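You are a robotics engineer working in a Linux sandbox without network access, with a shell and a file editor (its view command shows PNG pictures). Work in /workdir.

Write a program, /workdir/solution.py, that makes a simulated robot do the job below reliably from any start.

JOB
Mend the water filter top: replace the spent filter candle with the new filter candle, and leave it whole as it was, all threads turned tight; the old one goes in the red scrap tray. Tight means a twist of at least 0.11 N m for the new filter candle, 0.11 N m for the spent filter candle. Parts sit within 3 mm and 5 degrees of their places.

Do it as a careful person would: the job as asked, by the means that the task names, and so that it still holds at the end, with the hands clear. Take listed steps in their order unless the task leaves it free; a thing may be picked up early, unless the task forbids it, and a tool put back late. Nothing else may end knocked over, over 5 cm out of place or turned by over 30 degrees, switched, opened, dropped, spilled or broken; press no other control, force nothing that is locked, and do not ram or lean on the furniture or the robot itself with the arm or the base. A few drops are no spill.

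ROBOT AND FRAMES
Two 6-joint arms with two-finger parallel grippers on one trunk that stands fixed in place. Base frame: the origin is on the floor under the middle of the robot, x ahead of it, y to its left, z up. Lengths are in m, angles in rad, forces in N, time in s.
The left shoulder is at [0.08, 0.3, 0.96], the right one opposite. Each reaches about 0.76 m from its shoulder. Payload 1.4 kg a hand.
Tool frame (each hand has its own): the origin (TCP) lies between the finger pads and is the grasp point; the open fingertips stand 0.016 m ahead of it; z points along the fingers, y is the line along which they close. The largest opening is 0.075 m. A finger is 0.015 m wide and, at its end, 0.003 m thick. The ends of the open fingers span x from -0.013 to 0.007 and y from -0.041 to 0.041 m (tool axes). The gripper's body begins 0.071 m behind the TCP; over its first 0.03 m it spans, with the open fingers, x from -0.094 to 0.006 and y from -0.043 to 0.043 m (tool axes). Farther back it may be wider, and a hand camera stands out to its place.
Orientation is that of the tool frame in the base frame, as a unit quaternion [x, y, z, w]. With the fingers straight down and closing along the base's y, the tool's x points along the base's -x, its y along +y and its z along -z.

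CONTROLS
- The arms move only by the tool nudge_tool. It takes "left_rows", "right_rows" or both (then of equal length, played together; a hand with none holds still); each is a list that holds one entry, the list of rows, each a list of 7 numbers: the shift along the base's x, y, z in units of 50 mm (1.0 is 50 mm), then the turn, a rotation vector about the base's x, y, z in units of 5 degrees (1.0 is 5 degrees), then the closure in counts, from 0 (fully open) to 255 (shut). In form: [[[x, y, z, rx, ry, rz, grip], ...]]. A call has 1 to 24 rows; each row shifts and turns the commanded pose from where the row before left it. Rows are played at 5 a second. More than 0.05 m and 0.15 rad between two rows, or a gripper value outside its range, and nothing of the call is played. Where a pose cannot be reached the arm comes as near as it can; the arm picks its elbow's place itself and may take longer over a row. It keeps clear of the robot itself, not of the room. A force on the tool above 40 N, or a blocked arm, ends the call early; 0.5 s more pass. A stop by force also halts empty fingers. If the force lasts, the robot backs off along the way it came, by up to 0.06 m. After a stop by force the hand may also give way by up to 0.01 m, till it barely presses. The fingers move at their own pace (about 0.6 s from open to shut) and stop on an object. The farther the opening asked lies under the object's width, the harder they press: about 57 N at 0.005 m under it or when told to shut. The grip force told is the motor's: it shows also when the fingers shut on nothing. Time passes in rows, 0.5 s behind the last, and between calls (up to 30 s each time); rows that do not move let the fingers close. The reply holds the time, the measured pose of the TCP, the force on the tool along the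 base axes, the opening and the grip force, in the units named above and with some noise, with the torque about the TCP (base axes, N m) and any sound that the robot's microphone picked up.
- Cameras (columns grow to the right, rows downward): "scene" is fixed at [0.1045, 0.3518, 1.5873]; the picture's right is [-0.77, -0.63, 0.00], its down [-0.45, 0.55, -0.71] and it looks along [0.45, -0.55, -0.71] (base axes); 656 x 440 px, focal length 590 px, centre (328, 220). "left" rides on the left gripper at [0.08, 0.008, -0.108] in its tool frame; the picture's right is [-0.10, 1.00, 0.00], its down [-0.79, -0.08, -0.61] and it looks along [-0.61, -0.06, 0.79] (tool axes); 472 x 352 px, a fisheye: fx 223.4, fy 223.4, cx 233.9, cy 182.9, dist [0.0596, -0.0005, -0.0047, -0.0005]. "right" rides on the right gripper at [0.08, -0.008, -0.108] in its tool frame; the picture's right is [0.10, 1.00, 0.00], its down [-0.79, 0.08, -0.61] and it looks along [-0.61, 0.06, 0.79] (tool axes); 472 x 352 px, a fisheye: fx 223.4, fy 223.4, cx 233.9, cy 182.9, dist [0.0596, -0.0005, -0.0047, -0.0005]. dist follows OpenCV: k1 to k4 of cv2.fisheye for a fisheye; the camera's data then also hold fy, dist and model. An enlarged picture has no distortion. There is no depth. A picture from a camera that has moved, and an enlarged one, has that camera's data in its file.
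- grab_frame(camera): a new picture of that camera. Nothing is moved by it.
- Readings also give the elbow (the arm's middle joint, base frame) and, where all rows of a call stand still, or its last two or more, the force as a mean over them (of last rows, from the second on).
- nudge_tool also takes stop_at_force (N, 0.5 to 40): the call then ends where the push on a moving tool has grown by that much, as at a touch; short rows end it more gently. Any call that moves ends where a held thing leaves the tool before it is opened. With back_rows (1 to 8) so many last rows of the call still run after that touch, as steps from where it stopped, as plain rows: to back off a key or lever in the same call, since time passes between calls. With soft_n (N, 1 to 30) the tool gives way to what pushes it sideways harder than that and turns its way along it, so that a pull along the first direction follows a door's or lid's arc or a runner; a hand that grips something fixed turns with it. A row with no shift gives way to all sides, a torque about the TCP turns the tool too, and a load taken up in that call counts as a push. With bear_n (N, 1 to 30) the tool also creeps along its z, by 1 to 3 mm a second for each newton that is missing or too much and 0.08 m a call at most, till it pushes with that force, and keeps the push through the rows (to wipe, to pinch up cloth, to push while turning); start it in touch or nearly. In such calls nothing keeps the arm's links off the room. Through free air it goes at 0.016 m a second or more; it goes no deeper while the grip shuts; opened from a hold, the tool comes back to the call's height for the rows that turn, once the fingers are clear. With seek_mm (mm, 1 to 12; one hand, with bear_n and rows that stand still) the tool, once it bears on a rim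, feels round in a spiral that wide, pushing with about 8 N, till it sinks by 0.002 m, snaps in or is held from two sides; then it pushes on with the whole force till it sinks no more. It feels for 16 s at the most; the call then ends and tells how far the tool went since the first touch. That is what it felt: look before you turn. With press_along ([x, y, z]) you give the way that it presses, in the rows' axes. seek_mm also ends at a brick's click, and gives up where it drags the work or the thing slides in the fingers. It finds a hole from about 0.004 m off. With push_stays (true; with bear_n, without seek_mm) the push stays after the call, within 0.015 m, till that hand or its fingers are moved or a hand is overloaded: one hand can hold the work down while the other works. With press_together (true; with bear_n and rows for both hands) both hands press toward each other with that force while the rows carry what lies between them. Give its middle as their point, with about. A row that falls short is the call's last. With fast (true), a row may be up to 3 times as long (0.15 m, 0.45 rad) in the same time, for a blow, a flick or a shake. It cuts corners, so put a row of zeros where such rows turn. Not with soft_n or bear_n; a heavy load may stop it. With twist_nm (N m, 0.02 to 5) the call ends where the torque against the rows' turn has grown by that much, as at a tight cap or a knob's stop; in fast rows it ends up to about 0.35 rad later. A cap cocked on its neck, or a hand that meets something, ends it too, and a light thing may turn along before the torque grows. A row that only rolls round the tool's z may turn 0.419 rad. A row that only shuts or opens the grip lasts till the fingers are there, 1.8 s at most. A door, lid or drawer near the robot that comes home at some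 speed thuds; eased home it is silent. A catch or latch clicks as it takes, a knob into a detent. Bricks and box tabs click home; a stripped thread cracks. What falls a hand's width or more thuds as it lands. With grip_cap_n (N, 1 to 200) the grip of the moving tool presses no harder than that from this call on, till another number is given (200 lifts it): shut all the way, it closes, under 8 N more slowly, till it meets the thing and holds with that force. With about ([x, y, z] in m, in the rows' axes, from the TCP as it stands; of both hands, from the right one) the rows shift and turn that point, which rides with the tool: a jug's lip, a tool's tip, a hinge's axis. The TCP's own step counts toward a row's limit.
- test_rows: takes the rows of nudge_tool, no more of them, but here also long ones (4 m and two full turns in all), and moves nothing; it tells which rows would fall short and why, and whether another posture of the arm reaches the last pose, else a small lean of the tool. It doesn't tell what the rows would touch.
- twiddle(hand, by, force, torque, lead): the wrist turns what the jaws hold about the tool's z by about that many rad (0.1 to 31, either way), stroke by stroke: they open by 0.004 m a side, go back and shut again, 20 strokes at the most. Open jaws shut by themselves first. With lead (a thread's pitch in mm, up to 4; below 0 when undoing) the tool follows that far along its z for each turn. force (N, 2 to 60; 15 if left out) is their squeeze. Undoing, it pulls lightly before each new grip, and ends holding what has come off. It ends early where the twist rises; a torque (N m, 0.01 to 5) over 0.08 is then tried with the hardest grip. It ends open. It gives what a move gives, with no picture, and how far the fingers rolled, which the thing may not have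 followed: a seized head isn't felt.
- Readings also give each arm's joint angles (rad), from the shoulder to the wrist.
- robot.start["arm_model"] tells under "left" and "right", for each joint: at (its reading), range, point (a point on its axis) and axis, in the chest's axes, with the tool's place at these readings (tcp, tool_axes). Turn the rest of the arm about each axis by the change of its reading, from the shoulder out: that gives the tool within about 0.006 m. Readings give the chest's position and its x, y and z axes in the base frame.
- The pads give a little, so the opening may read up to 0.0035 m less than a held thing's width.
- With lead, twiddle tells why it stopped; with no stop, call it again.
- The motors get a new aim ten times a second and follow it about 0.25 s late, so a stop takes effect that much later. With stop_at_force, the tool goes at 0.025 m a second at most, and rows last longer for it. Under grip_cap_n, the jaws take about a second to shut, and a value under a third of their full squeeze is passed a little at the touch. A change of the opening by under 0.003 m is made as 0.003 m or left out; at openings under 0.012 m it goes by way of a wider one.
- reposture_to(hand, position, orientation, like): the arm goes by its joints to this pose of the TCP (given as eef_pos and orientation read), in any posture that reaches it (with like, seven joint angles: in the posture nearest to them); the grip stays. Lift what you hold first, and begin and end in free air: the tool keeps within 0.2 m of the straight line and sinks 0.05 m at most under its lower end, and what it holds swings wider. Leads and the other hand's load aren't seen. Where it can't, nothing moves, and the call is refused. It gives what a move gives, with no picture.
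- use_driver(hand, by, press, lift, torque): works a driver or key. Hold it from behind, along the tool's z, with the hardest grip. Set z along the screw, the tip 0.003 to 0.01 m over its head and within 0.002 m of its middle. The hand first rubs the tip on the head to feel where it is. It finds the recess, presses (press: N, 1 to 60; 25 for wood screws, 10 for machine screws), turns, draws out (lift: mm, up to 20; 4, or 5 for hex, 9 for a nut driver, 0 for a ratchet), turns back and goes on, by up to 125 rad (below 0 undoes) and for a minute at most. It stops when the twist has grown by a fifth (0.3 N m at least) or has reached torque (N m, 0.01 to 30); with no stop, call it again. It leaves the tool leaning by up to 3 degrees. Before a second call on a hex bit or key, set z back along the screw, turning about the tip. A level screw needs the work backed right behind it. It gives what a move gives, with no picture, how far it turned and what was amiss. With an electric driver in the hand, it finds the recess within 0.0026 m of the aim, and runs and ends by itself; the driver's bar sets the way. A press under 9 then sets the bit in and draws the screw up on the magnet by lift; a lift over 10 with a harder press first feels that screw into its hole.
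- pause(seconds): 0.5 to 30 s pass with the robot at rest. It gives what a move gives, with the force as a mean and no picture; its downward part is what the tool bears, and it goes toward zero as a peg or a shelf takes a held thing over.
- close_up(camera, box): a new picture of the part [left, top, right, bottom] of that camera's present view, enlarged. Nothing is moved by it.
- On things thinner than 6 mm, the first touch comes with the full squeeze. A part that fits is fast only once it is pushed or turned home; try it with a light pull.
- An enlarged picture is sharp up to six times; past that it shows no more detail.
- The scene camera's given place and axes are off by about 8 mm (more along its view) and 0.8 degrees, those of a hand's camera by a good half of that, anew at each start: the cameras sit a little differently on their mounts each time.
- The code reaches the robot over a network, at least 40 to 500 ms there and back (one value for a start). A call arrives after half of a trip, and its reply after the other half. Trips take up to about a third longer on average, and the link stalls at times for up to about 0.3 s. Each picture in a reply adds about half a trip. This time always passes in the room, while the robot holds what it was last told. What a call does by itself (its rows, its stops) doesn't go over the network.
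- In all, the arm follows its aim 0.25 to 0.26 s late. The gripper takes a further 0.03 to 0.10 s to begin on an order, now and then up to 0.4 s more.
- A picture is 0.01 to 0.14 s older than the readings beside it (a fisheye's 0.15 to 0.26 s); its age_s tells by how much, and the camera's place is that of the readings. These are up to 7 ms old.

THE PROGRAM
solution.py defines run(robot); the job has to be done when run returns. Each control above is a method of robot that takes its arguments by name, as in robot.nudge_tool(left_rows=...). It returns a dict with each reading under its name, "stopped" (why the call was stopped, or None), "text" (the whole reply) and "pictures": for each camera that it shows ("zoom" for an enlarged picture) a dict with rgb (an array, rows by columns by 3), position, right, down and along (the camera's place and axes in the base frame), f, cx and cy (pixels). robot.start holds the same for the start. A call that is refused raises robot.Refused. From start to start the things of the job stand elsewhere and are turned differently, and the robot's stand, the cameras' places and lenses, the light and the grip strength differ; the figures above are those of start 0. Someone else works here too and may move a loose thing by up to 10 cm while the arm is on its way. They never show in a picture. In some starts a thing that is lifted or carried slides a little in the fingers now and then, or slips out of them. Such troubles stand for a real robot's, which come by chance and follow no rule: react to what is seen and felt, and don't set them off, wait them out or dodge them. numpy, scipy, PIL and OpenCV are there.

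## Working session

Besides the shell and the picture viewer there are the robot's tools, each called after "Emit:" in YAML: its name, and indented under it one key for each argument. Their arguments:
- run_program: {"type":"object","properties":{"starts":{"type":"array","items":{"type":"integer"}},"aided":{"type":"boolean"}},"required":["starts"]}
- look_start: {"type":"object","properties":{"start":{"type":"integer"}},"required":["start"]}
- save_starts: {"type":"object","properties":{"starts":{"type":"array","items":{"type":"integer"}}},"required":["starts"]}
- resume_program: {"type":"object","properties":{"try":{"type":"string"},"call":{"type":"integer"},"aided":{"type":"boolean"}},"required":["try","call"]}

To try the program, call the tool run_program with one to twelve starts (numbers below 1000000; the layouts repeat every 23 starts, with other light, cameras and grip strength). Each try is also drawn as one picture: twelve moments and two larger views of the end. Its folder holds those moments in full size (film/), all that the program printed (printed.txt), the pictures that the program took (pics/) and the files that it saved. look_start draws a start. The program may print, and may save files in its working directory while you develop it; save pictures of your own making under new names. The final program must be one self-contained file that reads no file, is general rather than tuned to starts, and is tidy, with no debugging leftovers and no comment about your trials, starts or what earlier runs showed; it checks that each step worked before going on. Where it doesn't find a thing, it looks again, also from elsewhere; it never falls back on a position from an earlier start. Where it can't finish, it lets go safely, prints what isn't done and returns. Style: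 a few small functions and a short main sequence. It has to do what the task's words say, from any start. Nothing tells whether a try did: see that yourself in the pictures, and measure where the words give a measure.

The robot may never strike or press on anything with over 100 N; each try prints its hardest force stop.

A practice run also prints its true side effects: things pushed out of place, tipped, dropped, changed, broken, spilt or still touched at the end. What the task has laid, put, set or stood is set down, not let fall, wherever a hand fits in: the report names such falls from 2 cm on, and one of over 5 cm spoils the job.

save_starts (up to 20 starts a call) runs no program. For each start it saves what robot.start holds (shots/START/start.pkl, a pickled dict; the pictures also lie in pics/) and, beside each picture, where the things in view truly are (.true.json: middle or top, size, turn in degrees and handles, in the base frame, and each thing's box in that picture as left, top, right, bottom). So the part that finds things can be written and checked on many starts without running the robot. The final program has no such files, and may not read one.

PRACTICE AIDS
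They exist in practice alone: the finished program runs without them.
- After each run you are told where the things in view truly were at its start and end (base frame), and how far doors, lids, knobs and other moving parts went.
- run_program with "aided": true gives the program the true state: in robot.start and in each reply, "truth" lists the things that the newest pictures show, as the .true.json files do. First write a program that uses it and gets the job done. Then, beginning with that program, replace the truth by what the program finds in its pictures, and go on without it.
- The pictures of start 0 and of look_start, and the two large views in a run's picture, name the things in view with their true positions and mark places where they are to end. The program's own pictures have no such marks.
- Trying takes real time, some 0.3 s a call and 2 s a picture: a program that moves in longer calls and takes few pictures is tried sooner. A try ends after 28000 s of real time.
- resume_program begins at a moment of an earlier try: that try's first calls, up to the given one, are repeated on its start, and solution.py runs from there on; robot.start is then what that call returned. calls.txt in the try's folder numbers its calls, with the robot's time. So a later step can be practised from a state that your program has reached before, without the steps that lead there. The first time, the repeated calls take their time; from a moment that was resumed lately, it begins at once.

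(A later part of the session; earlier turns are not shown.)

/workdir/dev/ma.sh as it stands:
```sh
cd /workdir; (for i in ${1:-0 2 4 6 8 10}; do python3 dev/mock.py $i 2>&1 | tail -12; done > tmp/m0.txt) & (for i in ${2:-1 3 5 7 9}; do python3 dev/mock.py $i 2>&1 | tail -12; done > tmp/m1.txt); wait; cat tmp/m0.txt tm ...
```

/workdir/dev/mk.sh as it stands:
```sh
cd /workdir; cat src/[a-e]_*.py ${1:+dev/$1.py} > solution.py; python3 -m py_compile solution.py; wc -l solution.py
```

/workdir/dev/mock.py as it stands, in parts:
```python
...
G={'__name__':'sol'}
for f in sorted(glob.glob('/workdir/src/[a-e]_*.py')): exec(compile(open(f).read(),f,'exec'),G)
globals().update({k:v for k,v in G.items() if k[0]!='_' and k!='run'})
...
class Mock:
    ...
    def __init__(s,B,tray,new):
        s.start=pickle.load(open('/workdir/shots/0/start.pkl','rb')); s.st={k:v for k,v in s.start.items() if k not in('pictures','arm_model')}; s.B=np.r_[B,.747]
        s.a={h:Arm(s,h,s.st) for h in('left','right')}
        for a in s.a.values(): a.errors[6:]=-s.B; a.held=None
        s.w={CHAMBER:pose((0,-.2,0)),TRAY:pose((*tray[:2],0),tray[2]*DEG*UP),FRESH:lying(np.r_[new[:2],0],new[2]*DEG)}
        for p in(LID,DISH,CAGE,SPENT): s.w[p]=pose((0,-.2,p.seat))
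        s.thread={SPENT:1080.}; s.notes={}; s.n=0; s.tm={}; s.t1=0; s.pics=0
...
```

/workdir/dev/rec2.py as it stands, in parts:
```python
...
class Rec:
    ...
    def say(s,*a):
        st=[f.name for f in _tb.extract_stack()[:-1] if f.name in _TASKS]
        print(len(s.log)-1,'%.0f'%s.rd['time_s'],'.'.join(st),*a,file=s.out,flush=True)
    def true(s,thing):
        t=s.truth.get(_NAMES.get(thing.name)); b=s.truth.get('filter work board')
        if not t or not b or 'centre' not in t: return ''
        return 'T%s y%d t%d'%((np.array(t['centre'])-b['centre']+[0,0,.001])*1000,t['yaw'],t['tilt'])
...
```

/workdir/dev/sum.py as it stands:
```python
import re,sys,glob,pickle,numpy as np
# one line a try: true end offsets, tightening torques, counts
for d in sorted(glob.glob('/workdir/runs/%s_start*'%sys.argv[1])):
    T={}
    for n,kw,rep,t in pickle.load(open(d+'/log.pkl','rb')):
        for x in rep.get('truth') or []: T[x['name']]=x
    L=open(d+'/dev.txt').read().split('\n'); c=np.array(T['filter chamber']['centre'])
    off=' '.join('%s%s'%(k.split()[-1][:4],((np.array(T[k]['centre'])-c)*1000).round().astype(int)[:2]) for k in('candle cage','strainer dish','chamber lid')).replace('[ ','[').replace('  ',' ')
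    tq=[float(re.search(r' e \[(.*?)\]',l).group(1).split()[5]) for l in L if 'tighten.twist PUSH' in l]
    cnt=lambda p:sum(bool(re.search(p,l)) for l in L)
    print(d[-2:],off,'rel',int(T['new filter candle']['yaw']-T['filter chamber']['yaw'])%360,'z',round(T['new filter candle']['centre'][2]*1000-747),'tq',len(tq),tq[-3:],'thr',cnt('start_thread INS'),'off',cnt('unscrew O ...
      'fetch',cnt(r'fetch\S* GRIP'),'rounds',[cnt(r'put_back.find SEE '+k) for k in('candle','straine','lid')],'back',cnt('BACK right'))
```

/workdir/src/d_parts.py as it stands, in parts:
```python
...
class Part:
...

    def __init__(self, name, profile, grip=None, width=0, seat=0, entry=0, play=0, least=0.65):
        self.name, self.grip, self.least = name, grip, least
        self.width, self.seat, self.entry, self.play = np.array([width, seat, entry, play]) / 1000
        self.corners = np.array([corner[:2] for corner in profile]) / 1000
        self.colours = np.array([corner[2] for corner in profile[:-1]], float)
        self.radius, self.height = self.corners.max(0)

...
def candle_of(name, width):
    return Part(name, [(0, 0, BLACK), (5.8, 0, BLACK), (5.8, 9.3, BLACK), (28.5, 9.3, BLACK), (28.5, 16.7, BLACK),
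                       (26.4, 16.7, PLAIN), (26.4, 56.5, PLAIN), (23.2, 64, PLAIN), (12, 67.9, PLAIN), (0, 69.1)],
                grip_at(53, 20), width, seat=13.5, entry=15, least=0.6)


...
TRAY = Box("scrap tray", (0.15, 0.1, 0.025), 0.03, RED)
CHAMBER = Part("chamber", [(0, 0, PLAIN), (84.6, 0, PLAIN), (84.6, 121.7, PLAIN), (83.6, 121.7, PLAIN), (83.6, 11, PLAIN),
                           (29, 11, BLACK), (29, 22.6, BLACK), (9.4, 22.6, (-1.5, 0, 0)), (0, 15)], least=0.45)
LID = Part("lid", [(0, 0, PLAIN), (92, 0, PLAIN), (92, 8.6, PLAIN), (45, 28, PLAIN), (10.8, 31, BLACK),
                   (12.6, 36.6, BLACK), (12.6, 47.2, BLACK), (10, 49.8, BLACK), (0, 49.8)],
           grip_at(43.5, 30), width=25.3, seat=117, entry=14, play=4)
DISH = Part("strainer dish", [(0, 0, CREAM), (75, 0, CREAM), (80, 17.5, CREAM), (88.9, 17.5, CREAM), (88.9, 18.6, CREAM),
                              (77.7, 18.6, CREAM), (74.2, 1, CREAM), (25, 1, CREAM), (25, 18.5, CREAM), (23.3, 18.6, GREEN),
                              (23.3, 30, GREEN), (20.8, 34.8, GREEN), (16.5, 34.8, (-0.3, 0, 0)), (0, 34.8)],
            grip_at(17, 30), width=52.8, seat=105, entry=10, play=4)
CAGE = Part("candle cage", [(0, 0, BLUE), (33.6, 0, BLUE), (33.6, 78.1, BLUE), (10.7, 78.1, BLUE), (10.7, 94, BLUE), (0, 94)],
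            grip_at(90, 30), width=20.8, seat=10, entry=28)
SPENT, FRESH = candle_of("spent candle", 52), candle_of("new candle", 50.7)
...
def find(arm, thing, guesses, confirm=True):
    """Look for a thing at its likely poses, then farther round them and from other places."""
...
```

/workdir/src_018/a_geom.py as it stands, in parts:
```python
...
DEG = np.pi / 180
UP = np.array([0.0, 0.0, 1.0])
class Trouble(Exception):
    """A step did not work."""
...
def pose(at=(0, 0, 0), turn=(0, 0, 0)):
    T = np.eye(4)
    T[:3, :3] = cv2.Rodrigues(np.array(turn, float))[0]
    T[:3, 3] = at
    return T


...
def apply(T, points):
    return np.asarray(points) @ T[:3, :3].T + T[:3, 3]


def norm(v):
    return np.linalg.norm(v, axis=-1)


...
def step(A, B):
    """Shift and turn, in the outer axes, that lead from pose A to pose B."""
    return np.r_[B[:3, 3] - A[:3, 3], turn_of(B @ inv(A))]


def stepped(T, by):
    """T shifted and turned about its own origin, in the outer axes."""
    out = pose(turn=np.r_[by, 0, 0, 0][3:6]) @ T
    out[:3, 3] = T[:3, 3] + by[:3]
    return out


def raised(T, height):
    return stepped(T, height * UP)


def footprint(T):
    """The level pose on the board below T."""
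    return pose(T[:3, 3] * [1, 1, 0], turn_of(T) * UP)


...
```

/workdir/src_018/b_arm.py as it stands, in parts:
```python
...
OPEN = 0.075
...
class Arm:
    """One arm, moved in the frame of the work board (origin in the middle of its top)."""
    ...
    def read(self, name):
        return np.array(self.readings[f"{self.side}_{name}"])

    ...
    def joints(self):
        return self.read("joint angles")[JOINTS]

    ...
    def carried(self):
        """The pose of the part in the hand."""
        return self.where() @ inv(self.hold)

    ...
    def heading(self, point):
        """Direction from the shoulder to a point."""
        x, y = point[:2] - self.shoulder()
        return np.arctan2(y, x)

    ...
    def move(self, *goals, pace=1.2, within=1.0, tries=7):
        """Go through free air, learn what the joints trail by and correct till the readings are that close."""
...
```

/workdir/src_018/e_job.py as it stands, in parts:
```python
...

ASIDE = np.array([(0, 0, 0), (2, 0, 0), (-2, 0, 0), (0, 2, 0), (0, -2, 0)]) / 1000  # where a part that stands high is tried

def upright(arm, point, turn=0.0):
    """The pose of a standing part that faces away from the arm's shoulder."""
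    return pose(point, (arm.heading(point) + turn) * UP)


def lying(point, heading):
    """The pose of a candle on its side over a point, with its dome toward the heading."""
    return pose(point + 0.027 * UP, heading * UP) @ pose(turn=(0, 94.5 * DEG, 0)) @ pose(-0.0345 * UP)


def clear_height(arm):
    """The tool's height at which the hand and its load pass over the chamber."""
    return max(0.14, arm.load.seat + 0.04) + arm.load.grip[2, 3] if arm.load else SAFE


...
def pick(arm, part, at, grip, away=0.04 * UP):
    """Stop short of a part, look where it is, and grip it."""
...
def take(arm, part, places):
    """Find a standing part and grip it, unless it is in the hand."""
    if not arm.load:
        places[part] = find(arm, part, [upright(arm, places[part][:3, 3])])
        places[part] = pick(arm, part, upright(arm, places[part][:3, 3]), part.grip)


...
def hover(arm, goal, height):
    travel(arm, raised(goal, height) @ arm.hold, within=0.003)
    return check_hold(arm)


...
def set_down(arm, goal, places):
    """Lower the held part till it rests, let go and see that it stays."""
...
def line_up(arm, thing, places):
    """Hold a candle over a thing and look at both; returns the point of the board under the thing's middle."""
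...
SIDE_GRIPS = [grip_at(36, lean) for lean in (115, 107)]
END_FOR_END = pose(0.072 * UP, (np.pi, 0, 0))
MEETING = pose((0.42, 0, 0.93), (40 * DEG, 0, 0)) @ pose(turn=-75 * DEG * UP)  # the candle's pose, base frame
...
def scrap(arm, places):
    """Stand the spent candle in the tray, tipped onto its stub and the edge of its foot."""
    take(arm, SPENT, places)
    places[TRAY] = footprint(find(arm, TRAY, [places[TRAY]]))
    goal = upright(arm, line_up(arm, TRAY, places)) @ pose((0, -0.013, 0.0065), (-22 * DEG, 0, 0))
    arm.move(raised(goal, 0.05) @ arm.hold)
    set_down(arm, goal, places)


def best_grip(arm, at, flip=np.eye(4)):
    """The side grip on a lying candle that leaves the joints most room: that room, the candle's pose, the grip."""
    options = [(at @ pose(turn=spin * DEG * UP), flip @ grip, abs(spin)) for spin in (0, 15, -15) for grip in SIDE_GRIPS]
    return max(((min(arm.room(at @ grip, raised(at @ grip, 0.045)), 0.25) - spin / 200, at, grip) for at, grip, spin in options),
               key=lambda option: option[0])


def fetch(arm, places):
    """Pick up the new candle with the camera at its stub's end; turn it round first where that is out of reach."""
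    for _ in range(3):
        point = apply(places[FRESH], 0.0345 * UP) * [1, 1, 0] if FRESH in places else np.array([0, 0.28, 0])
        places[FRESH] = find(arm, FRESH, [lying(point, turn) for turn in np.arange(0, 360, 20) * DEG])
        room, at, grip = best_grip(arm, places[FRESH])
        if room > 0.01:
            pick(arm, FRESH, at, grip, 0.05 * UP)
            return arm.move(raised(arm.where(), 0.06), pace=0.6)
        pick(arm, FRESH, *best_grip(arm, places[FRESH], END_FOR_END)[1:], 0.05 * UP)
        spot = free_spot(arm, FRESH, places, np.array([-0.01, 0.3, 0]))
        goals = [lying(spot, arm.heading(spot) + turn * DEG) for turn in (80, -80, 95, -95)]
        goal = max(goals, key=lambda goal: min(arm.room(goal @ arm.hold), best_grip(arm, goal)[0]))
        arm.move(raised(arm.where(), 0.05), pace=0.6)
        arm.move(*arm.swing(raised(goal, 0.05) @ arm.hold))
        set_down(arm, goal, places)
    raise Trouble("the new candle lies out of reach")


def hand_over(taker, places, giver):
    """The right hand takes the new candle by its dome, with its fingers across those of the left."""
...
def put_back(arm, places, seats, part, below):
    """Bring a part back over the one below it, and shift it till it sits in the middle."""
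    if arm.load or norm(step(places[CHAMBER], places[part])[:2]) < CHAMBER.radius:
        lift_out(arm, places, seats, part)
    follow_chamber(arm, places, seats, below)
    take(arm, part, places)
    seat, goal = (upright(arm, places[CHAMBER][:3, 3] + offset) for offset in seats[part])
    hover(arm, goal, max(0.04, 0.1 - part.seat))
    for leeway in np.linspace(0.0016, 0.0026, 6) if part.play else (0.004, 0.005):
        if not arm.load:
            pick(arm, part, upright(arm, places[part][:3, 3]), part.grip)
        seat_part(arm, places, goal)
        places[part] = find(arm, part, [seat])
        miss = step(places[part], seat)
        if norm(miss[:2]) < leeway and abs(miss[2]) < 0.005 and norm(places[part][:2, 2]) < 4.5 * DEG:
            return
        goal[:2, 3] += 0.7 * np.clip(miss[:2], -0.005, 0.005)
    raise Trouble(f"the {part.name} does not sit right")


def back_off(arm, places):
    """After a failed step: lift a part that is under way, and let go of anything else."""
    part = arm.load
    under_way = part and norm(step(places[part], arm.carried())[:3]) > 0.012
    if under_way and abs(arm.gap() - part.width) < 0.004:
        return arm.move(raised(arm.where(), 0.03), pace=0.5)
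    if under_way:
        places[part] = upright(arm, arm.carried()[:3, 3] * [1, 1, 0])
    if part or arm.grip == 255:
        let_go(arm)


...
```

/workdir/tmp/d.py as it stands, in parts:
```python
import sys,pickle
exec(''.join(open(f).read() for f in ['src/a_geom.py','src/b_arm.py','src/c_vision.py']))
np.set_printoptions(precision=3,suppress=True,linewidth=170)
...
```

```bash
cd /workdir && cat > tmp/ed.py <<'E'
def sub(f,a,b):
    f='/workdir/src/'+{'a':'a_geom','b':'b_arm','c':'c_vision','d':'d_parts','e':'e_job'}[f]+'.py'
    s=open(f).read(); assert s.count(a)==1,(f,a,s.count(a)); open(f,'w').write(s.replace(a,b))
E
python3 - <<'E'
exec(open('/workdir/tmp/ed.py').read())
sub('d','entry=15, least=0.6)','entry=15, least=0.55)')
sub('d','play=0, least=0.65)','play=0, least=0.7)')
sub('d','width=52.8, seat=105, entry=10, play=4)','width=52.8, seat=105, entry=10, play=4, least=0.62)')
sub('e','max(0.14, arm.load.seat + 0.04)','max(0.155, arm.load.seat + 0.065)')
sub('e','''def lying(point, heading):
    """The pose of a candle on its side over a point, with its dome toward the heading."""
    return pose(point + 0.027 * UP, heading * UP) @ pose(turn=(0, 94.5 * DEG, 0)) @ pose(-0.0345 * UP)
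''','''def resting(point, heading, tilt=LYING):
    """The pose of a candle that rests with its middle over a point and its dome toward the heading."""
    height = ((FRESH.corners - MIDDLE[1:]) @ [np.sin(tilt), -np.cos(tilt)]).max()
    return pose(point + height * UP, heading * UP) @ pose(turn=(0, tilt, 0)) @ pose(-MIDDLE)


def all_round(point, *tilts):
    return [resting(point, turn, tilt) for turn in np.arange(0, 360, 20) * DEG for tilt in tilts]


def over(thing, at, places):
    """Whether a pose lies over a thing."""
    return norm(step(places[thing], at)[:2]) < 0.75 * thing.radius
''')
sub('e','''ASIDE = np''','''LYING, TIPPED = 94.5 * DEG, 22 * DEG  # a loose candle rests on its side, or on its stub and the edge of its foot
MIDDLE = FRESH.height / 2 * UP
ASIDE = np''')
sub('e','''    """Stand the spent candle in the tray, tipped onto its stub and the edge of its foot."""
    take(arm, SPENT, places)
    places[TRAY] = footprint(find(arm, TRAY, [places[TRAY]]))
    goal = upright(arm, line_up(arm, TRAY, places)) @ pose((0, -0.013, 0.0065), (-22 * DEG, 0, 0))
    arm.move(raised(goal, 0.05) @ arm.hold)
    set_down(arm, goal, places)
''','''    """Stand the spent candle in the tray."""
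    if not arm.load and not over(CHAMBER, places[SPENT], places):
        return scrap_fallen(arm, places)
    take(arm, SPENT, places)
    places[TRAY] = footprint(find(arm, TRAY, [places[TRAY]]))
    point = line_up(arm, TRAY, places) + TRAY_FLOOR
    goal = resting(point, arm.heading(point) + 90 * DEG, TIPPED) @ pose(turn=-90 * DEG * UP)
    arm.move(raised(goal, 0.05) @ arm.hold)
    set_down(arm, goal, places)


def scrap_fallen(arm, places):
    """Look where the spent candle has got to, and lay it in the tray unless it is there."""
    places[SPENT] = find(arm, SPENT, all_round(footprint(places[SPENT])[:3, 3], LYING, TIPPED))
    places[TRAY] = footprint(find(arm, TRAY, [places[TRAY]]))
    if not over(TRAY, places[SPENT] @ pose(MIDDLE), places):
        _, at, grip = max((best_grip(arm, places[SPENT], flip) for flip in (np.eye(4), END_FOR_END)), key=lambda option: option[0])
        at = pick(arm, SPENT, at, grip, 0.05 * UP)
        goal = stepped(at, step(footprint(at @ pose(MIDDLE)), places[TRAY])[:3] + TRAY_FLOOR)
        hover(arm, goal, 0.05)
        set_down(arm, goal, places)
''')
sub('e','''END_FOR_END =''','''TRAY_FLOOR = 0.004 * UP
END_FOR_END =''')
sub('e','''        point = apply(places[FRESH], 0.0345 * UP) * [1, 1, 0] if FRESH in places else np.array([0, 0.28, 0])
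        places[FRESH] = find(arm, FRESH, [lying(point, turn) for turn in np.arange(0, 360, 20) * DEG])
''','''        point = apply(places[FRESH], MIDDLE) * [1, 1, 0] if FRESH in places else np.array([0, 0.28, 0])
        places[FRESH] = find(arm, FRESH, all_round(point, LYING))
''')
sub('e','goals = [lying(spot','goals = [resting(spot')
sub('e','''    if not arm.load:
        hand_over(arm, places, other)
''','''    if FRESH in places and over(CHAMBER, places[FRESH], places):
        take(arm, FRESH, places)
    elif not arm.load:
        hand_over(arm, places, other)
''')
sub('e','''    if arm.load or norm(step(places[CHAMBER], places[part])[:2]) < CHAMBER.radius:''','''    if arm.load or over(CHAMBER, places[part], places):''')
sub('e','''    if under_way:
        places[part] = upright(arm, arm.carried()[:3, 3] * [1, 1, 0])
''','''    if under_way:
        at = footprint(arm.carried())
        places[part] = raised(places[CHAMBER], part.seat) if over(CHAMBER, at, places) else at
''')
E
sed -i 's/FRESH:lying(/FRESH:resting(/' dev/mock.py; grep -n "lying(" src/*.py dev/mock.py; bash dev/ma.sh "0 4 7" "3 5 10"
```

```text
== 0 time 644 calls 294 pics 58 {'new c': [-3.0, -199.0, 21.0], 'lid': [-3.0, -199.0, 119.0], 'strai': [-3.0, -199.0, 107.0], 'candl': [-3.0, -199.0, 12.0], 'spent': [-10.0, -25.0, 5.0]}
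{'calibrate': 49, 'survey': 15, 'lift_out': 74, 'unscrew': 136, 'scrap': 17, 'start_thread': 101, 'tighten': 150, 'put_back': 97, 'withdraw': 5}
== 4 time 603 calls 276 pics 53 {'new c': [-3.0, -199.0, 21.0], 'lid': [-3.0, -199.0, 119.0], 'strai': [-3.0, -199.0, 107.0], 'candl': [-3.0, -199.0, 12.0], 'spent': [5.0, 40.0, 5.0]}
== 7 time 617 calls 279 pics 54 {'new c': [-3.0, -200.0, 21.0], 'lid': [-3.0, -200.0, 119.0], 'strai': [-3.0, -200.0, 107.0], 'candl': [-3.0, -200.0, 12.0], 'spent': [42.0, 39.0, 5.0]}
== 3 time 612 calls 280 pics 55 {'new c': [-3.0, -199.0, 21.0], 'lid': [-3.0, -199.0, 119.0], 'strai': [-3.0, -199.0, 107.0], 'candl': [-3.0, -199.0, 12.0], 'spent': [-39.0, 64.0, 5.0]}
== 5 time 618 calls 280 pics 55 {'new c': [-3.0, -199.0, 21.0], 'lid': [-3.0, -199.0, 119.0], 'strai': [-3.0, -199.0, 107.0], 'candl': [-3.0, -199.0, 12.0], 'spent': [-78.0, 118.0, 5.0]}
== 10 time 681 calls 309 pics 59 {'new c': [-3.0, -200.0, 21.0], 'lid': [-3.0, -200.0, 119.0], 'strai': [-3.0, -200.0, 107.0], 'candl': [-3.0, -200.0, 12.0], 'spent': [63.0, 125.0, 10.0]}
    scrap.find unseen scrap tray 0.512
    scrap.set_down.let_go hit spent candle 0.004
```

```bash
cd /workdir && cat > dev/inj0.py <<'E'

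# ---- injected slips
_TRAYS=[(.532,-.123),(.516,.066),(.426,.114),(.502,-.084),(.547,-.108),(.41,.018),(.596,-.148),(.431,-.011),(.493,-.172),(.477,.004),(.421,.029),(.417,.002)]
_PLAN=[
 [('lift_out',LID,1,.03,1),('scrap',SPENT,-1,.045,0),('put_back',DISH,-1,.03,1)],
 [('lift_out',DISH,1,.03,1),('fetch',FRESH,1,.04,0),('put_back',LID,-1,.03,1)],
 [('lift_out',CAGE,1,.04,1),('scrap',SPENT,-1,.07,0),('put_back',CAGE,1,.04,0)],
 [('lift_out',CAGE,-1,.04,0),('unscrew',SPENT,1,.03,1)],
 [('lift_out',DISH,-1,.05,0),('start_thread',FRESH,-1,.025,1)],
 [('lift_out',LID,-1,.05,0),('put_back',CAGE,-1,.06,1)],
 [('scrap',SPENT,0,.085,0),('put_back',DISH,1,.05,0)],
 [('hand_over',FRESH,1,.1,0),('put_back',LID,1,.1,0)],
 [('lift_out',CAGE,1,.09,1),('scrap',SPENT,-1,.03,0),('put_back',CAGE,-1,.03,1)],
 [('unscrew',SPENT,1,.015,1),('put_back',LID,-1,.05,1)],
 [('fetch',FRESH,1,.055,0),('start_thread',FRESH,-1,.05,1)],
 [('scrap',SPENT,0,.1,0),('put_back',CAGE,1,.08,0)],
]
_run2=run
def run(robot):
    import traceback
    t=[x for x in robot.start['truth'] if x['name']=='scrap tray'][0]['centre'][:2]
    plan=list(_PLAN[int(np.argmin(norm(np.array(_TRAYS)-t)))]); old=Arm.play
    def play(a,aims,**o):
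        if plan and a.load is plan[0][1] and not o:
            task,part,sign,h,inside=plan[0]; st=[f.name for f in traceback.extract_stack()]
            if task in st and not(task=='lift_out' and 'put_back' in st):
                c=a.carried(); A=[a.command]+aims; P=np.array([c[:3,3]+x[:3,3]-a.command[:3,3] for x in A]); r=norm(P[:,:2]-[0,-.2])
                if sign: H=sign*(P[:,2]-(part.seat if inside else .027*(a.side=='left'))-h); ok=(r<.05)==bool(inside)
                else: H=r-h-.03; ok=r>0
                for i in range(1,len(A)):
                    if H[i-1]<0<=H[i] and ok[i]:
                        del plan[0]; mid=stepped(A[i-1],step(A[i-1],A[i])*(-H[i-1]/(H[i]-H[i-1])))
                        old(a,A[1:i]+[mid]); a.robot.say('INJECT',part.name,a.carried()[:3,3]*1000); print('inject',task,part.name,sign,h)
                        a.grip=float(255*(1-(part.width+.012)/OPEN)); old(a,[mid,mid,mid]+([raised(mid,.03),raised(mid,.06)] if a.side=='left' or sign>=0 else [raised(mid,.02)]))
                        a.target=a.joints(); g=a.gap; a.gap=lambda:0.0; a.robot.say('FELL',a.robot.true(part))
                        ob=globals()['back_off']
                        def bo(arm,places):
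                            ob(arm,places)
                            if arm is a: del a.gap; globals()['back_off']=ob
                        globals()['back_off']=bo
                        raise Trouble('injected slip')
        return old(a,aims,**o)
    Arm.play=play
    _run2(robot)
E
cat dev/rec2.py dev/inj0.py > dev/inj.py; bash dev/mk.sh inj
```

```text
1199 solution.py
```

```bash
cd /workdir && sed -i "s/t=\[x for x in robot.start\['truth'\] if x\['name'\]=='scrap tray'\]\[0\]\['centre'\]\[:2\]/t=[x.get('top') or x['centre'] for x in robot.start['truth'] if 'scrap tray' in x['name']][0][:2]/" dev/inj0.py && cat dev/rec2.py dev/inj0.py > dev/inj.py && bash dev/mk.sh inj && grep -n "scrap tray' in" solution.py | cut -c1-150
```

```text
1199 solution.py
1176:    t=[x.get('top') or x['centre'] for x in robot.start['truth'] if 'scrap tray' in x['name']][0][:2]
```

Emit:
run_program:
  starts: [115,116,117,118,119,120,121,122,123,124,125,126]
  aided: true

```text
start 115: the program ran to its end; ended at 994 s after 586 calls; force stops 0; side effects: none; picture: runs/019_start115/film.png
truly, at the start (base frame, m): chamber lid middle [0.547, -0.31, 0.889], turned -90.0 degrees; new filter candle middle [0.505, 0.145, 0.774], turned 13.0 degrees; red scrap tray top [0.532, -0.123, 0.751], turned 66.0 degrees; filter chamber middle [0.547, -0.31, 0.808], turned -90.0 degrees; scrap tray middle [0.532, -0.123, 0.762], turned -24.0 degrees; filter work board middle [0.547, -0.11, 0.748], turned -90.0 degrees
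truly, at the end (base frame, m): candle cage middle [0.55, -0.305, 0.804], turned -90.0 degrees; strainer dish middle [0.55, -0.304, 0.862], turned -97.0 degrees; chamber lid middle [0.55, -0.305, 0.889], turned -90.0 degrees; new filter candle middle [0.551, -0.305, 0.795], turned 101.0 degrees; spent filter candle middle [0.538, -0.138, 0.785], turned -71.0 degrees; red scrap tray top [0.532, -0.123, 0.751], turned 66.0 degrees; filter chamber middle [0.551, -0.305, 0.808], turned -94.0 degrees; scrap tray middle [0.532, -0.123, 0.762], turned -24.0 degrees; filter work board middle [0.547, -0.11, 0.748], turned -90.0 degrees
inject lift_out lid 1 0.03
injected slip
inject scrap spent candle -1 0.045
injected slip
inject put_back strainer dish -1 0.03
injected slip
calls 587 pictures 71 time 994.0 real 2116

start 116: the program ran to its end; ended at 860 s after 565 calls; force stops 0; side effects: none; picture: runs/019_start116/film.png
truly, at the start (base frame, m): chamber lid middle [0.497, -0.21, 0.889], turned -90.0 degrees; new filter candle middle [0.478, 0.26, 0.774], turned 141.0 degrees; red scrap tray top [0.516, 0.066, 0.751], turned 14.0 degrees; filter chamber middle [0.497, -0.21, 0.808], turned -90.0 degrees; scrap tray middle [0.516, 0.066, 0.762], turned -76.0 degrees; filter work board middle [0.497, -0.01, 0.748], turned -90.0 degrees
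truly, at the end (base frame, m): candle cage middle [0.498, -0.207, 0.804], turned -91.0 degrees; strainer dish middle [0.496, -0.208, 0.862], turned -90.0 degrees; carbon cartridge middle [0.496, -0.208, 0.871], turned -90.0 degrees; chamber lid middle [0.498, -0.206, 0.889], turned -89.0 degrees; new filter candle middle [0.497, -0.208, 0.795], turned 115.0 degrees; spent filter candle middle [0.524, 0.068, 0.781], turned -63.0 degrees; filter chamber middle [0.497, -0.208, 0.808], turned -100.0 degrees; scrap tray middle [0.594, 0.127, 0.762], turned -63.0 degrees; filter work board middle [0.497, -0.01, 0.748], turned -90.0 degrees
inject lift_out strainer dish 1 0.03
injected slip
inject fetch new candle 1 0.04
injected slip
inject put_back lid -1 0.03
injected slip
calls 566 pictures 74 time 860.4 real 1916

start 117: the program ran to its end; ended at 930 s after 520 calls; force stops 0; side effects: none; picture: runs/019_start117/film.png
truly, at the start (base frame, m): chamber lid middle [0.497, -0.21, 0.889], turned -90.0 degrees; new filter candle middle [0.46, 0.299, 0.774], turned 96.0 degrees; red scrap tray top [0.426, 0.114, 0.751], turned 137.0 degrees; scrap tray middle [0.426, 0.114, 0.762], turned 47.0 degrees; filter work board middle [0.497, -0.01, 0.748], turned -90.0 degrees; filter chamber middle [0.497, -0.21, 0.808], turned -90.0 degrees
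truly, at the end (base frame, m): candle cage middle [0.488, -0.214, 0.804], turned -89.0 degrees; strainer dish middle [0.488, -0.214, 0.862], turned -90.0 degrees; carbon cartridge middle [0.488, -0.213, 0.871], turned -87.0 degrees; chamber lid middle [0.488, -0.215, 0.889], turned -89.0 degrees; new filter candle middle [0.489, -0.214, 0.795], turned 113.0 degrees; spent filter candle middle [0.424, 0.111, 0.785], turned -56.0 degrees; red scrap tray top [0.426, 0.114, 0.751], turned 137.0 degrees; filter chamber middle [0.489, -0.214, 0.808], turned -98.0 degrees; scrap tray middle [0.426, 0.114, 0.762], turned 47.0 degrees
inject lift_out candle cage 1 0.04
injected slip
inject scrap spent candle -1 0.07
a pose is out of reach
inject put_back candle cage 1 0.04
injected slip
calls 521 pictures 69 time 929.5 real 1920

start 118: the program ran to its end; ended at 815 s after 529 calls; force stops 0; side effects: none; picture: runs/019_start118/film.png
truly, at the start (base frame, m): chamber lid middle [0.547, -0.36, 0.889], turned -90.0 degrees; new filter candle middle [0.507, 0.055, 0.774], turned -102.0 degrees; red scrap tray top [0.502, -0.084, 0.751], turned -89.0 degrees; filter chamber middle [0.547, -0.36, 0.808], turned -90.0 degrees; scrap tray middle [0.502, -0.084, 0.762], turned -179.0 degrees; filter work board middle [0.547, -0.16, 0.748], turned -90.0 degrees; washing basket middle [0.62, 0.455, 0.78], turned 0.0 degrees; green school t-shirt middle [0.623, 0.461, 0.769], its own corners (two of the hem, then the upper outer ends) [[0.636, 0.428, 0.745], [0.64, 0.454, 0.74], [0.708, 0.519, 0.74], [0.521, 0.434, 0.74]], the middle of its top edge [0.605, 0.505, 0.741], 22% lying open
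truly, at the end (base frame, m): candle cage middle [0.552, -0.351, 0.804], turned -89.0 degrees; strainer dish middle [0.55, -0.35, 0.862], turned -89.0 degrees; chamber lid middle [0.551, -0.352, 0.889], turned -89.0 degrees; new filter candle middle [0.551, -0.35, 0.795], turned 96.0 degrees; spent filter candle middle [0.511, -0.082, 0.785], turned 69.0 degrees; red scrap tray top [0.502, -0.084, 0.751], turned -89.0 degrees; filter chamber middle [0.551, -0.35, 0.808], turned -31.0 degrees; scrap tray middle [0.502, -0.084, 0.762], turned -179.0 degrees; filter work board middle [0.547, -0.16, 0.748], turned -90.0 degrees; washing basket middle [0.62, 0.455, 0.78], turned 0.0 degrees; green school t-shirt middle [0.623, 0.461, 0.769], its own corners (two of the hem, then the upper outer ends) [[0.636, 0.428, 0.745], [0.64, 0.454, 0.74], [0.708, 0.519, 0.74], [0.521, 0.434, 0.74]], the middle of its top edge [0.605, 0.505, 0.741], 22% lying open
inject lift_out candle cage -1 0.04
injected slip
inject unscrew spent candle 1 0.03
a pose is out of reach
calls 530 pictures 59 time 814.7 real 1840

start 119: the program ran to its end; ended at 432 s after 288 calls; force stops 1, the hardest at 40 N; side effects: fl board is still touched; fl candle is still touched; picture: runs/019_start119/film.png
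truly, at the start (base frame, m): chamber lid middle [0.547, -0.36, 0.889], turned -90.0 degrees; new filter candle middle [0.525, 0.168, 0.774], turned -118.0 degrees; red scrap tray top [0.547, -0.108, 0.751], turned 97.0 degrees; filter chamber middle [0.547, -0.36, 0.808], turned -90.0 degrees; washing basket middle [0.62, 0.455, 0.78], turned 0.0 degrees; green school t-shirt middle [0.623, 0.461, 0.769], its own corners (two of the hem, then the upper outer ends) [[0.636, 0.428, 0.745], [0.64, 0.454, 0.74], [0.708, 0.519, 0.74], [0.521, 0.434, 0.74]], the middle of its top edge [0.605, 0.505, 0.741], 22% lying open
truly, at the end (base frame, m): candle cage middle [0.407, -0.354, 0.794], turned -91.0 degrees; strainer dish middle [0.423, -0.5, 0.757], turned -111.0 degrees; carbon cartridge middle [0.423, -0.5, 0.766], turned -112.0 degrees; chamber lid middle [0.404, -0.698, 0.76], turned -131.0 degrees; new filter candle middle [0.571, 0.019, 0.874], turned 178.0 degrees; spent filter candle middle [0.553, -0.102, 0.785], turned -63.0 degrees; red scrap tray top [0.547, -0.108, 0.751], turned 97.0 degrees; scrap tray middle [0.547, -0.108, 0.762], turned 7.0 degrees; filter work board middle [0.547, -0.16, 0.748], turned -90.0 degrees; leaflet middle [0.828, -0.16, 0.868], turned -90.0 degrees; filter chamber middle [0.548, -0.358, 0.808], turned -87.0 degrees
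inject lift_out strainer dish -1 0.05
injected slip
the new candle is not where it was
the fingers missed the new candle
the fingers missed the new candle
Stopped: the fingers missed the new candle. Not done: fit the new candle; screw it tight; put back the cage; put back the dish; put back the lid
The left hand is not clear: stopped in row 15 (left hand): the force on the tool passed its limit at 40 N (the readings are from after the stop); the commanded pose is now the measured one
calls 289 pictures 45 time 432.3 real 996

start 120: the program ran to its end; ended at 885 s after 546 calls; force stops 0; side effects: none; picture: runs/019_start120/film.png
truly, at the start (base frame, m): chamber lid middle [0.497, -0.31, 0.889], turned -90.0 degrees; new filter candle middle [0.484, 0.198, 0.774], turned -46.0 degrees; red scrap tray top [0.41, 0.018, 0.751], turned 10.0 degrees; scrap tray middle [0.41, 0.018, 0.762], turned -80.0 degrees; washing basket middle [0.57, 0.505, 0.78], turned 0.0 degrees; green school t-shirt middle [0.573, 0.511, 0.769], its own corners (two of the hem, then the upper outer ends) [[0.586, 0.478, 0.745], [0.59, 0.504, 0.74], [0.658, 0.569, 0.74], [0.471, 0.484, 0.74]], the middle of its top edge [0.555, 0.555, 0.741], 22% lying open
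truly, at the end (base frame, m): candle cage middle [0.499, -0.309, 0.804], turned -101.0 degrees; strainer dish middle [0.498, -0.308, 0.862], turned -90.0 degrees; carbon cartridge middle [0.499, -0.307, 0.871], turned -90.0 degrees; chamber lid middle [0.5, -0.309, 0.889], turned -91.0 degrees; new filter candle middle [0.498, -0.308, 0.795], turned 124.0 degrees; spent filter candle middle [0.41, 0.02, 0.785], turned -47.0 degrees; red scrap tray top [0.41, 0.018, 0.751], turned 9.0 degrees; filter chamber middle [0.498, -0.308, 0.808], turned -90.0 degrees; filter work board middle [0.497, -0.11, 0.748], turned -90.0 degrees; scrap tray middle [0.41, 0.018, 0.762], turned -81.0 degrees; washing basket middle [0.57, 0.505, 0.78], turned 0.0 degrees; green school t-shirt middle [0.573, 0.511, 0.769], its own corners (two of the hem, then the upper outer ends) [[0.586, 0.478, 0.745], [0.59, 0.504, 0.74], [0.658, 0.569, 0.74], [0.471, 0.484, 0.74]], the middle of its top edge [0.555, 0.555, 0.741], 22% lying open
inject lift_out lid -1 0.05
injected slip
the candle cage is not where it was
inject put_back candle cage -1 0.06
injected slip
calls 547 pictures 75 time 884.9 real 1936

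start 121: the program ran to its end; ended at 362 s after 237 calls; force stops 1, the hardest at 40 N; side effects: fl old was dropped, not set down; picture: runs/019_start121/film.png
truly, at the start (base frame, m): chamber lid middle [0.547, -0.36, 0.889], turned -90.0 degrees; new filter candle middle [0.498, 0.117, 0.774], turned -151.0 degrees; red scrap tray top [0.596, -0.148, 0.751], turned -74.0 degrees; washing basket middle [0.62, 0.455, 0.78], turned 0.0 degrees; green school t-shirt middle [0.623, 0.461, 0.769], its own corners (two of the hem, then the upper outer ends) [[0.636, 0.428, 0.745], [0.64, 0.454, 0.74], [0.708, 0.519, 0.74], [0.521, 0.434, 0.74]], the middle of its top edge [0.605, 0.505, 0.741], 22% lying open
truly, at the end (base frame, m): candle cage middle [0.406, -0.356, 0.794], turned -93.0 degrees; strainer dish middle [0.423, -0.505, 0.757], turned -113.0 degrees; carbon cartridge middle [0.423, -0.506, 0.766], turned -113.0 degrees; chamber lid middle [0.4, -0.705, 0.76], turned -133.0 degrees; new filter candle middle [0.498, 0.117, 0.774], turned -154.0 degrees; spent filter candle middle [0.583, -0.226, 0.781], turned -63.0 degrees; red scrap tray top [0.596, -0.143, 0.751], turned -75.0 degrees; filter chamber middle [0.579, -0.357, 0.808], turned -85.0 degrees; filter work board middle [0.547, -0.16, 0.748], turned -90.0 degrees; scrap tray middle [0.596, -0.143, 0.762], turned -165.0 degrees; washing basket middle [0.62, 0.455, 0.78], turned 0.0 degrees; green school t-shirt middle [0.623, 0.461, 0.769], its own corners (two of the hem, then the upper outer ends) [[0.636, 0.428, 0.745], [0.64, 0.454, 0.74], [0.708, 0.519, 0.74], [0.521, 0.434, 0.74]], the middle of its top edge [0.605, 0.505, 0.741], 22% lying open
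inject scrap spent candle 0 0.085
a pose is out of reach
stopped in row 5 (right hand): the force on the tool passed its limit at 40 N (the readings are from after the stop); the commanded pose is now the measured one
stopped in row 15 (right hand): the arm was blocked (hand on something outside); the commanded pose is now the measured one
Stopped: stopped in row 15 (right hand): the arm was blocked (hand on something outside); the commanded pose is now the measured one. Not done: put it in the scrap tray; set up the left arm; fit the new candle; screw it tight; put back the cage; put back the dish; put back the lid
calls 238 pictures 33 time 361.7 real 865

start 122: the program ran to its end; ended at 783 s after 500 calls; force stops 0; side effects: none; picture: runs/019_start122/film.png
truly, at the start (base frame, m): chamber lid middle [0.397, -0.26, 0.889], turned -90.0 degrees; new filter candle middle [0.408, 0.266, 0.774], turned -18.0 degrees; red scrap tray top [0.431, -0.011, 0.751], turned -139.0 degrees; filter chamber middle [0.397, -0.26, 0.808], turned -90.0 degrees; filter work board middle [0.397, -0.06, 0.748], turned -90.0 degrees; washing basket middle [0.47, 0.555, 0.78], turned 0.0 degrees; green school t-shirt middle [0.473, 0.561, 0.769], its own corners (two of the hem, then the upper outer ends) [[0.486, 0.528, 0.745], [0.49, 0.554, 0.74], [0.558, 0.619, 0.74], [0.371, 0.534, 0.74]], the middle of its top edge [0.455, 0.605, 0.741], 22% lying open; scrap tray middle [0.431, -0.011, 0.762], turned 131.0 degrees
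truly, at the end (base frame, m): candle cage middle [0.395, -0.261, 0.804], turned -91.0 degrees; chamber lid middle [0.397, -0.26, 0.889], turned -91.0 degrees; new filter candle middle [0.395, -0.261, 0.795], turned -26.0 degrees; spent filter candle middle [0.433, -0.012, 0.785], turned -57.0 degrees; red scrap tray top [0.425, -0.019, 0.751], turned -134.0 degrees; filter chamber middle [0.395, -0.261, 0.808], turned -100.0 degrees; filter work board middle [0.397, -0.06, 0.748], turned -90.0 degrees; washing basket middle [0.47, 0.555, 0.78], turned 0.0 degrees; green school t-shirt middle [0.473, 0.561, 0.769], its own corners (two of the hem, then the upper outer ends) [[0.486, 0.528, 0.745], [0.49, 0.554, 0.74], [0.558, 0.619, 0.74], [0.371, 0.534, 0.74]], the middle of its top edge [0.455, 0.605, 0.741], 22% lying open; scrap tray middle [0.425, -0.019, 0.762], turned 136.0 degrees
inject hand_over new candle 1 0.1
injected slip
stopped in row 6 (right hand): the held thing left the tool; the commanded pose is now the measured one
inject put_back lid 1 0.1
injected slip
calls 501 pictures 64 time 783.0 real 1746

start 123: the program ran to its end; ended at 902 s after 574 calls; force stops 0; side effects: none; picture: runs/019_start123/film.png
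truly, at the start (base frame, m): chamber lid middle [0.497, -0.36, 0.889], turned -90.0 degrees; new filter candle middle [0.502, 0.064, 0.774], turned 17.0 degrees; red scrap tray top [0.493, -0.172, 0.751], turned -68.0 degrees; filter chamber middle [0.497, -0.36, 0.808], turned -90.0 degrees; scrap tray middle [0.493, -0.172, 0.762], turned -158.0 degrees; green school t-shirt middle [0.573, 0.461, 0.769], its own corners (two of the hem, then the upper outer ends) [[0.586, 0.428, 0.745], [0.59, 0.454, 0.74], [0.658, 0.519, 0.74], [0.471, 0.434, 0.74]], the middle of its top edge [0.555, 0.505, 0.741], 22% lying open; washing basket middle [0.57, 0.455, 0.78], turned 0.0 degrees; filter work board middle [0.497, -0.16, 0.748], turned -90.0 degrees
truly, at the end (base frame, m): candle cage middle [0.488, -0.357, 0.804], turned -80.0 degrees; strainer dish middle [0.487, -0.356, 0.862], turned -90.0 degrees; carbon cartridge middle [0.487, -0.357, 0.871], turned -90.0 degrees; chamber lid middle [0.489, -0.358, 0.889], turned -89.0 degrees; new filter candle middle [0.488, -0.357, 0.795], turned 73.0 degrees; spent filter candle middle [0.5, -0.168, 0.785], turned -53.0 degrees; red scrap tray top [0.493, -0.172, 0.751], turned -68.0 degrees; filter chamber middle [0.488, -0.357, 0.808], turned -116.0 degrees; scrap tray middle [0.493, -0.172, 0.762], turned -158.0 degrees; filter work board middle [0.497, -0.16, 0.748], turned -90.0 degrees; green school t-shirt middle [0.573, 0.461, 0.769], its own corners (two of the hem, then the upper outer ends) [[0.586, 0.428, 0.745], [0.59, 0.454, 0.74], [0.658, 0.519, 0.74], [0.471, 0.434, 0.74]], the middle of its top edge [0.555, 0.505, 0.741], 22% lying open; washing basket middle [0.57, 0.455, 0.78], turned 0.0 degrees
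inject lift_out candle cage 1 0.09
injected slip
inject scrap spent candle -1 0.03
injected slip
inject put_back candle cage -1 0.03
injected slip
calls 575 pictures 77 time 902.2 real 1918

start 124: the program ran to its end; ended at 892 s after 541 calls; force stops 0; side effects: none; picture: runs/019_start124/film.png
truly, at the start (base frame, m): chamber lid middle [0.547, -0.31, 0.889], turned -90.0 degrees; new filter candle middle [0.545, 0.16, 0.774], turned 94.0 degrees; red scrap tray top [0.477, 0.004, 0.751], turned -131.0 degrees; filter chamber middle [0.547, -0.31, 0.808], turned -90.0 degrees; filter work board middle [0.547, -0.11, 0.748], turned -90.0 degrees; scrap tray middle [0.477, 0.004, 0.762], turned 139.0 degrees
truly, at the end (base frame, m): candle cage middle [0.549, -0.308, 0.804], turned -89.0 degrees; strainer dish middle [0.549, -0.308, 0.862], turned -90.0 degrees; chamber lid middle [0.549, -0.307, 0.889], turned -91.0 degrees; new filter candle middle [0.547, -0.308, 0.795], turned 94.0 degrees; spent filter candle middle [0.479, 0.006, 0.785], turned 34.0 degrees; red scrap tray top [0.477, 0.004, 0.751], turned -131.0 degrees; filter chamber middle [0.547, -0.308, 0.808], turned -93.0 degrees; filter work board middle [0.547, -0.11, 0.748], turned -90.0 degrees; scrap tray middle [0.477, 0.004, 0.762], turned 139.0 degrees
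inject unscrew spent candle 1 0.015
injected slip
the lid is not where it was
calls 542 pictures 66 time 891.4 real 1872

start 125: the program ran to its end; ended at 802 s after 516 calls; force stops 0; side effects: none; picture: runs/019_start125/film.png
truly, at the start (base frame, m): chamber lid middle [0.497, -0.26, 0.889], turned -90.0 degrees; new filter candle middle [0.497, 0.183, 0.774], turned 13.0 degrees; red scrap tray top [0.421, 0.029, 0.751], turned 159.0 degrees; scrap tray middle [0.421, 0.029, 0.762], turned 69.0 degrees; washing basket middle [0.57, 0.555, 0.78], turned 0.0 degrees
truly, at the end (base frame, m): candle cage middle [0.473, -0.26, 0.804], turned -85.0 degrees; strainer dish middle [0.473, -0.259, 0.862], turned -88.0 degrees; carbon cartridge middle [0.472, -0.259, 0.871], turned -89.0 degrees; chamber lid middle [0.473, -0.258, 0.889], turned -90.0 degrees; new filter candle middle [0.472, -0.26, 0.795], turned 118.0 degrees; spent filter candle middle [0.427, 0.033, 0.785], turned -57.0 degrees; red scrap tray top [0.421, 0.029, 0.751], turned 159.0 degrees; filter chamber middle [0.472, -0.26, 0.808], turned -90.0 degrees; scrap tray middle [0.421, 0.029, 0.762], turned 69.0 degrees; filter work board middle [0.497, -0.06, 0.748], turned -90.0 degrees
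inject fetch new candle 1 0.055
injected slip
inject start_thread new candle -1 0.05
injected slip
calls 517 pictures 64 time 801.6 real 1708

start 126: the program ran to its end; ended at 1019 s after 530 calls; force stops 0; side effects: none; picture: runs/019_start126/film.png
truly, at the start (base frame, m): chamber lid middle [0.447, -0.31, 0.889], turned -90.0 degrees; new filter candle middle [0.429, 0.233, 0.774], turned 8.0 degrees; red scrap tray top [0.417, 0.002, 0.751], turned -36.0 degrees; filter chamber middle [0.447, -0.31, 0.808], turned -90.0 degrees; green school t-shirt middle [0.523, 0.511, 0.769], its own corners (two of the hem, then the upper outer ends) [[0.536, 0.478, 0.745], [0.54, 0.504, 0.74], [0.608, 0.569, 0.74], [0.421, 0.484, 0.74]], the middle of its top edge [0.505, 0.555, 0.741], 22% lying open; washing basket middle [0.52, 0.505, 0.78], turned 0.0 degrees; filter work board middle [0.447, -0.11, 0.748], turned -90.0 degrees; scrap tray middle [0.417, 0.002, 0.762], turned -126.0 degrees
truly, at the end (base frame, m): candle cage middle [0.44, -0.309, 0.804], turned -94.0 degrees; strainer dish middle [0.44, -0.309, 0.862], turned -86.0 degrees; carbon cartridge middle [0.44, -0.31, 0.871], turned -85.0 degrees; chamber lid middle [0.441, -0.309, 0.889], turned -90.0 degrees; new filter candle middle [0.44, -0.31, 0.795], turned 151.0 degrees; spent filter candle middle [0.401, 0.007, 0.785], turned -61.0 degrees; red scrap tray top [0.417, 0.002, 0.751], turned -36.0 degrees; filter chamber middle [0.44, -0.31, 0.808], turned -95.0 degrees; filter work board middle [0.447, -0.11, 0.748], turned -90.0 degrees; green school t-shirt middle [0.523, 0.511, 0.769], its own corners (two of the hem, then the upper outer ends) [[0.536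, 0.478, 0.745], [0.54, 0.504, 0.74], [0.608, 0.569, 0.74], [0.421, 0.484, 0.74]], the middle of its top edge [0.505, 0.555, 0.741], 22% lying open; washing basket middle [0.52, 0.505, 0.78], turned 0.0 degrees; scrap tray middle [0.417, 0.002, 0.762], turned -126.0 degrees
inject scrap spent candle 0 0.1
injected slip
the spent candle has not stayed where it was put
inject put_back candle cage 1 0.08
injected slip
calls 531 pictures 67 time 1018.9 real 2175
```

```bash
cd /workdir && python3 dev/sum.py 019 2>&1 | cut -c1-150; grep "scrap" runs/019_start116/dev.txt | grep -v calibrate | sed -E 's/ +/ /g; s/\[ /[/g' | cut -c1-200; python3 - <<'E'
import pickle,numpy as np,glob
# jumps of the tray and the new candle while untouched
for r in sorted(glob.glob('/workdir/runs/01[2-9]_start*')):
    try: L=pickle.load(open(r+'/log.pkl','rb'))
    except Exception: continue
    last={}
    for i,(n,kw,rep,t) in enumerate(L):
        for x in rep.get('truth') or []:
            if x['name'] in('scrap tray',):
                c=np.array(x['centre'])
                if x['name'] in last and np.linalg.norm(c-last[x['name']][0])>.015: print(r[-12:],x['name'],last[x['name']][1],i,last[x['name']][0],c,rep.get('right_eef_pos'),rep.get('time_s'))
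                last[x['name']]=(c,i)
E
```

```text
15 cage[-1 0] dish[-1 1] lid[-1 0] rel 195 z 48 tq 28 [1.1, 2.1, 2.7] thr 1 off 1 fetch 1 rounds [1, 2, 2] back 3
16 cage[1 1] dish[-1 0] lid[1 2] rel 215 z 48 tq 28 [0.9, 2.0, 2.7] thr 1 off 1 fetch 3 rounds [1, 1, 2] back 3
17 cage[-1 0] dish[-1 0] lid[-1 -1] rel 211 z 48 tq 27 [0.8, 1.6, 2.3] thr 1 off 1 fetch 2 rounds [1, 1, 2] back 3
18 cage[1 -1] dish[-1 0] lid[0 -2] rel 127 z 48 tq 28 [1.2, 2.1, 2.2] thr 1 off 1 fetch 1 rounds [1, 1, 1] back 2
19 cage[-141  4] dish[-125 -142] lid[-144 -340] rel 265 z 127 tq 0 [] thr 0 off 1 fetch 1 rounds [0, 0, 0] back 4
20 cage[1 -1] dish[0 0] lid[2 -1] rel 214 z 48 tq 25 [1.1, 1.6, 1.3] thr 2 off 1 fetch 1 rounds [1, 2, 1] back 3
21 cage[-173  1] dish[-156 -148] lid[-179 -348] rel 291 z 27 tq 0 [] thr 0 off 1 fetch 0 rounds [0, 0, 0] back 3
22 cage[0 0] dish[1 0] lid[2 1] rel 74 z 48 tq 28 [1.2, 1.5, 2.5] thr 1 off 1 fetch 2 rounds [1, 1, 1] back 3
23 cage[0 0] dish[-1 1] lid[1 -1] rel 189 z 48 tq 30 [0.9, 1.6, 2.2] thr 1 off 1 fetch 2 rounds [1, 2, 3] back 3
24 cage[2 0] dish[2 0] lid[2 1] rel 187 z 48 tq 28 [0.9, 1.6, 2.5] thr 1 off 1 fetch 2 rounds [1, 1, 1] back 2
25 cage[1 0] dish[1 1] lid[1 2] rel 208 z 48 tq 26 [1.2, 1.3, 1.3] thr 1 off 1 fetch 2 rounds [1, 2, 1] back 2
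26 cage[0 1] dish[0 1] lid[1 1] rel 246 z 48 tq 27 [0.7, 1.9, 2.4] thr 1 off 1 fetch 1 rounds [1, 1, 1] back 3
22 30 survey.find SEE scrap t 0.88 [16.5 82.9 14. ] tilt [1. 0.] T[19. 76. 15.] y-76 t0 
186 291 scrap.find SEE scrap t 0.92 [17.4 85.2 11.4] tilt [0.7 -0.2] T[19. 76. 15.] y-76 t0 
193 302 scrap.line_up.hover.travel MOVE short [82.7 70.7 -9.1] [8.5 -9.6 -0.1] room -0.17 at [-69.1 11.5 168.6] miss [2.5 2.6 5.3] e [-0. 0.2 -1.7 0.3 -0.2 -0.1] F [-2.1 -1.7 -2.5] Tz -0.02 g51.7
195 304 scrap.line_up.hover.check_hold SEE spent c 0.76 [-69.9 10.6 144. ] tilt [8.6 8.2] T[-64. 8. 141.] y-60 t13 
195 304 scrap.line_up SEE scrap t 0.90 [18.6 85.2 8.1] tilt [-0.4 0.1] T[19. 76. 15.] y-76 t0 
196 306 scrap MOVE short [86.3 68.8 -16. ] [11.9 0. 14.2] room -0.15 at [-76.4 20.7 126.8] miss [2.2 0.9 6.7] e [0.2 -1.2 0.9 -0.6 0.9 -0. ] F [0.7 1.7 -1.4] Tz 0.02 g51.7
203 318 scrap.set_down MOVE short [9.7 8.2 10.9] [-2.9 2.9 -2.6] room -0.13 at [0.3 81.2 64.9] miss [6.7 4.6 10.2] e [-0.1 0.2 -2.1 -0.3 0.1 -0. ] F [1.2 0.9 -0.6] Tz 0.04 g51.7
204 320 scrap.set_down PUSH 1 at [13.4 91.8 67.7] miss [-6.3 -5.7 -8.5] e [0.1 -1.6 4.6 -1.1 0.1 0. ] F [-2.2 -1.8 -1. ] Tz -0.01 g51.7
205 321 scrap.set_down RELAX [12. 90.6 61.9] T[29. 85. 34.] y-61 t22
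209 324 scrap.set_down SEE spent c 0.86 [20.9 82.9 39.8] tilt [-20.7 1.7] T[27. 78. 34.] y-63 t22 
/012_start23 scrap tray 207 208 [ 0.532 -0.123  0.762] [ 0.552 -0.051  0.762] [0.4993, -0.222, 0.8668] 308.9
019_start116 scrap tray 196 197 [0.516 0.066 0.762] [0.584 0.119 0.762] [0.5086, 0.0769, 0.8254] 309.4
```

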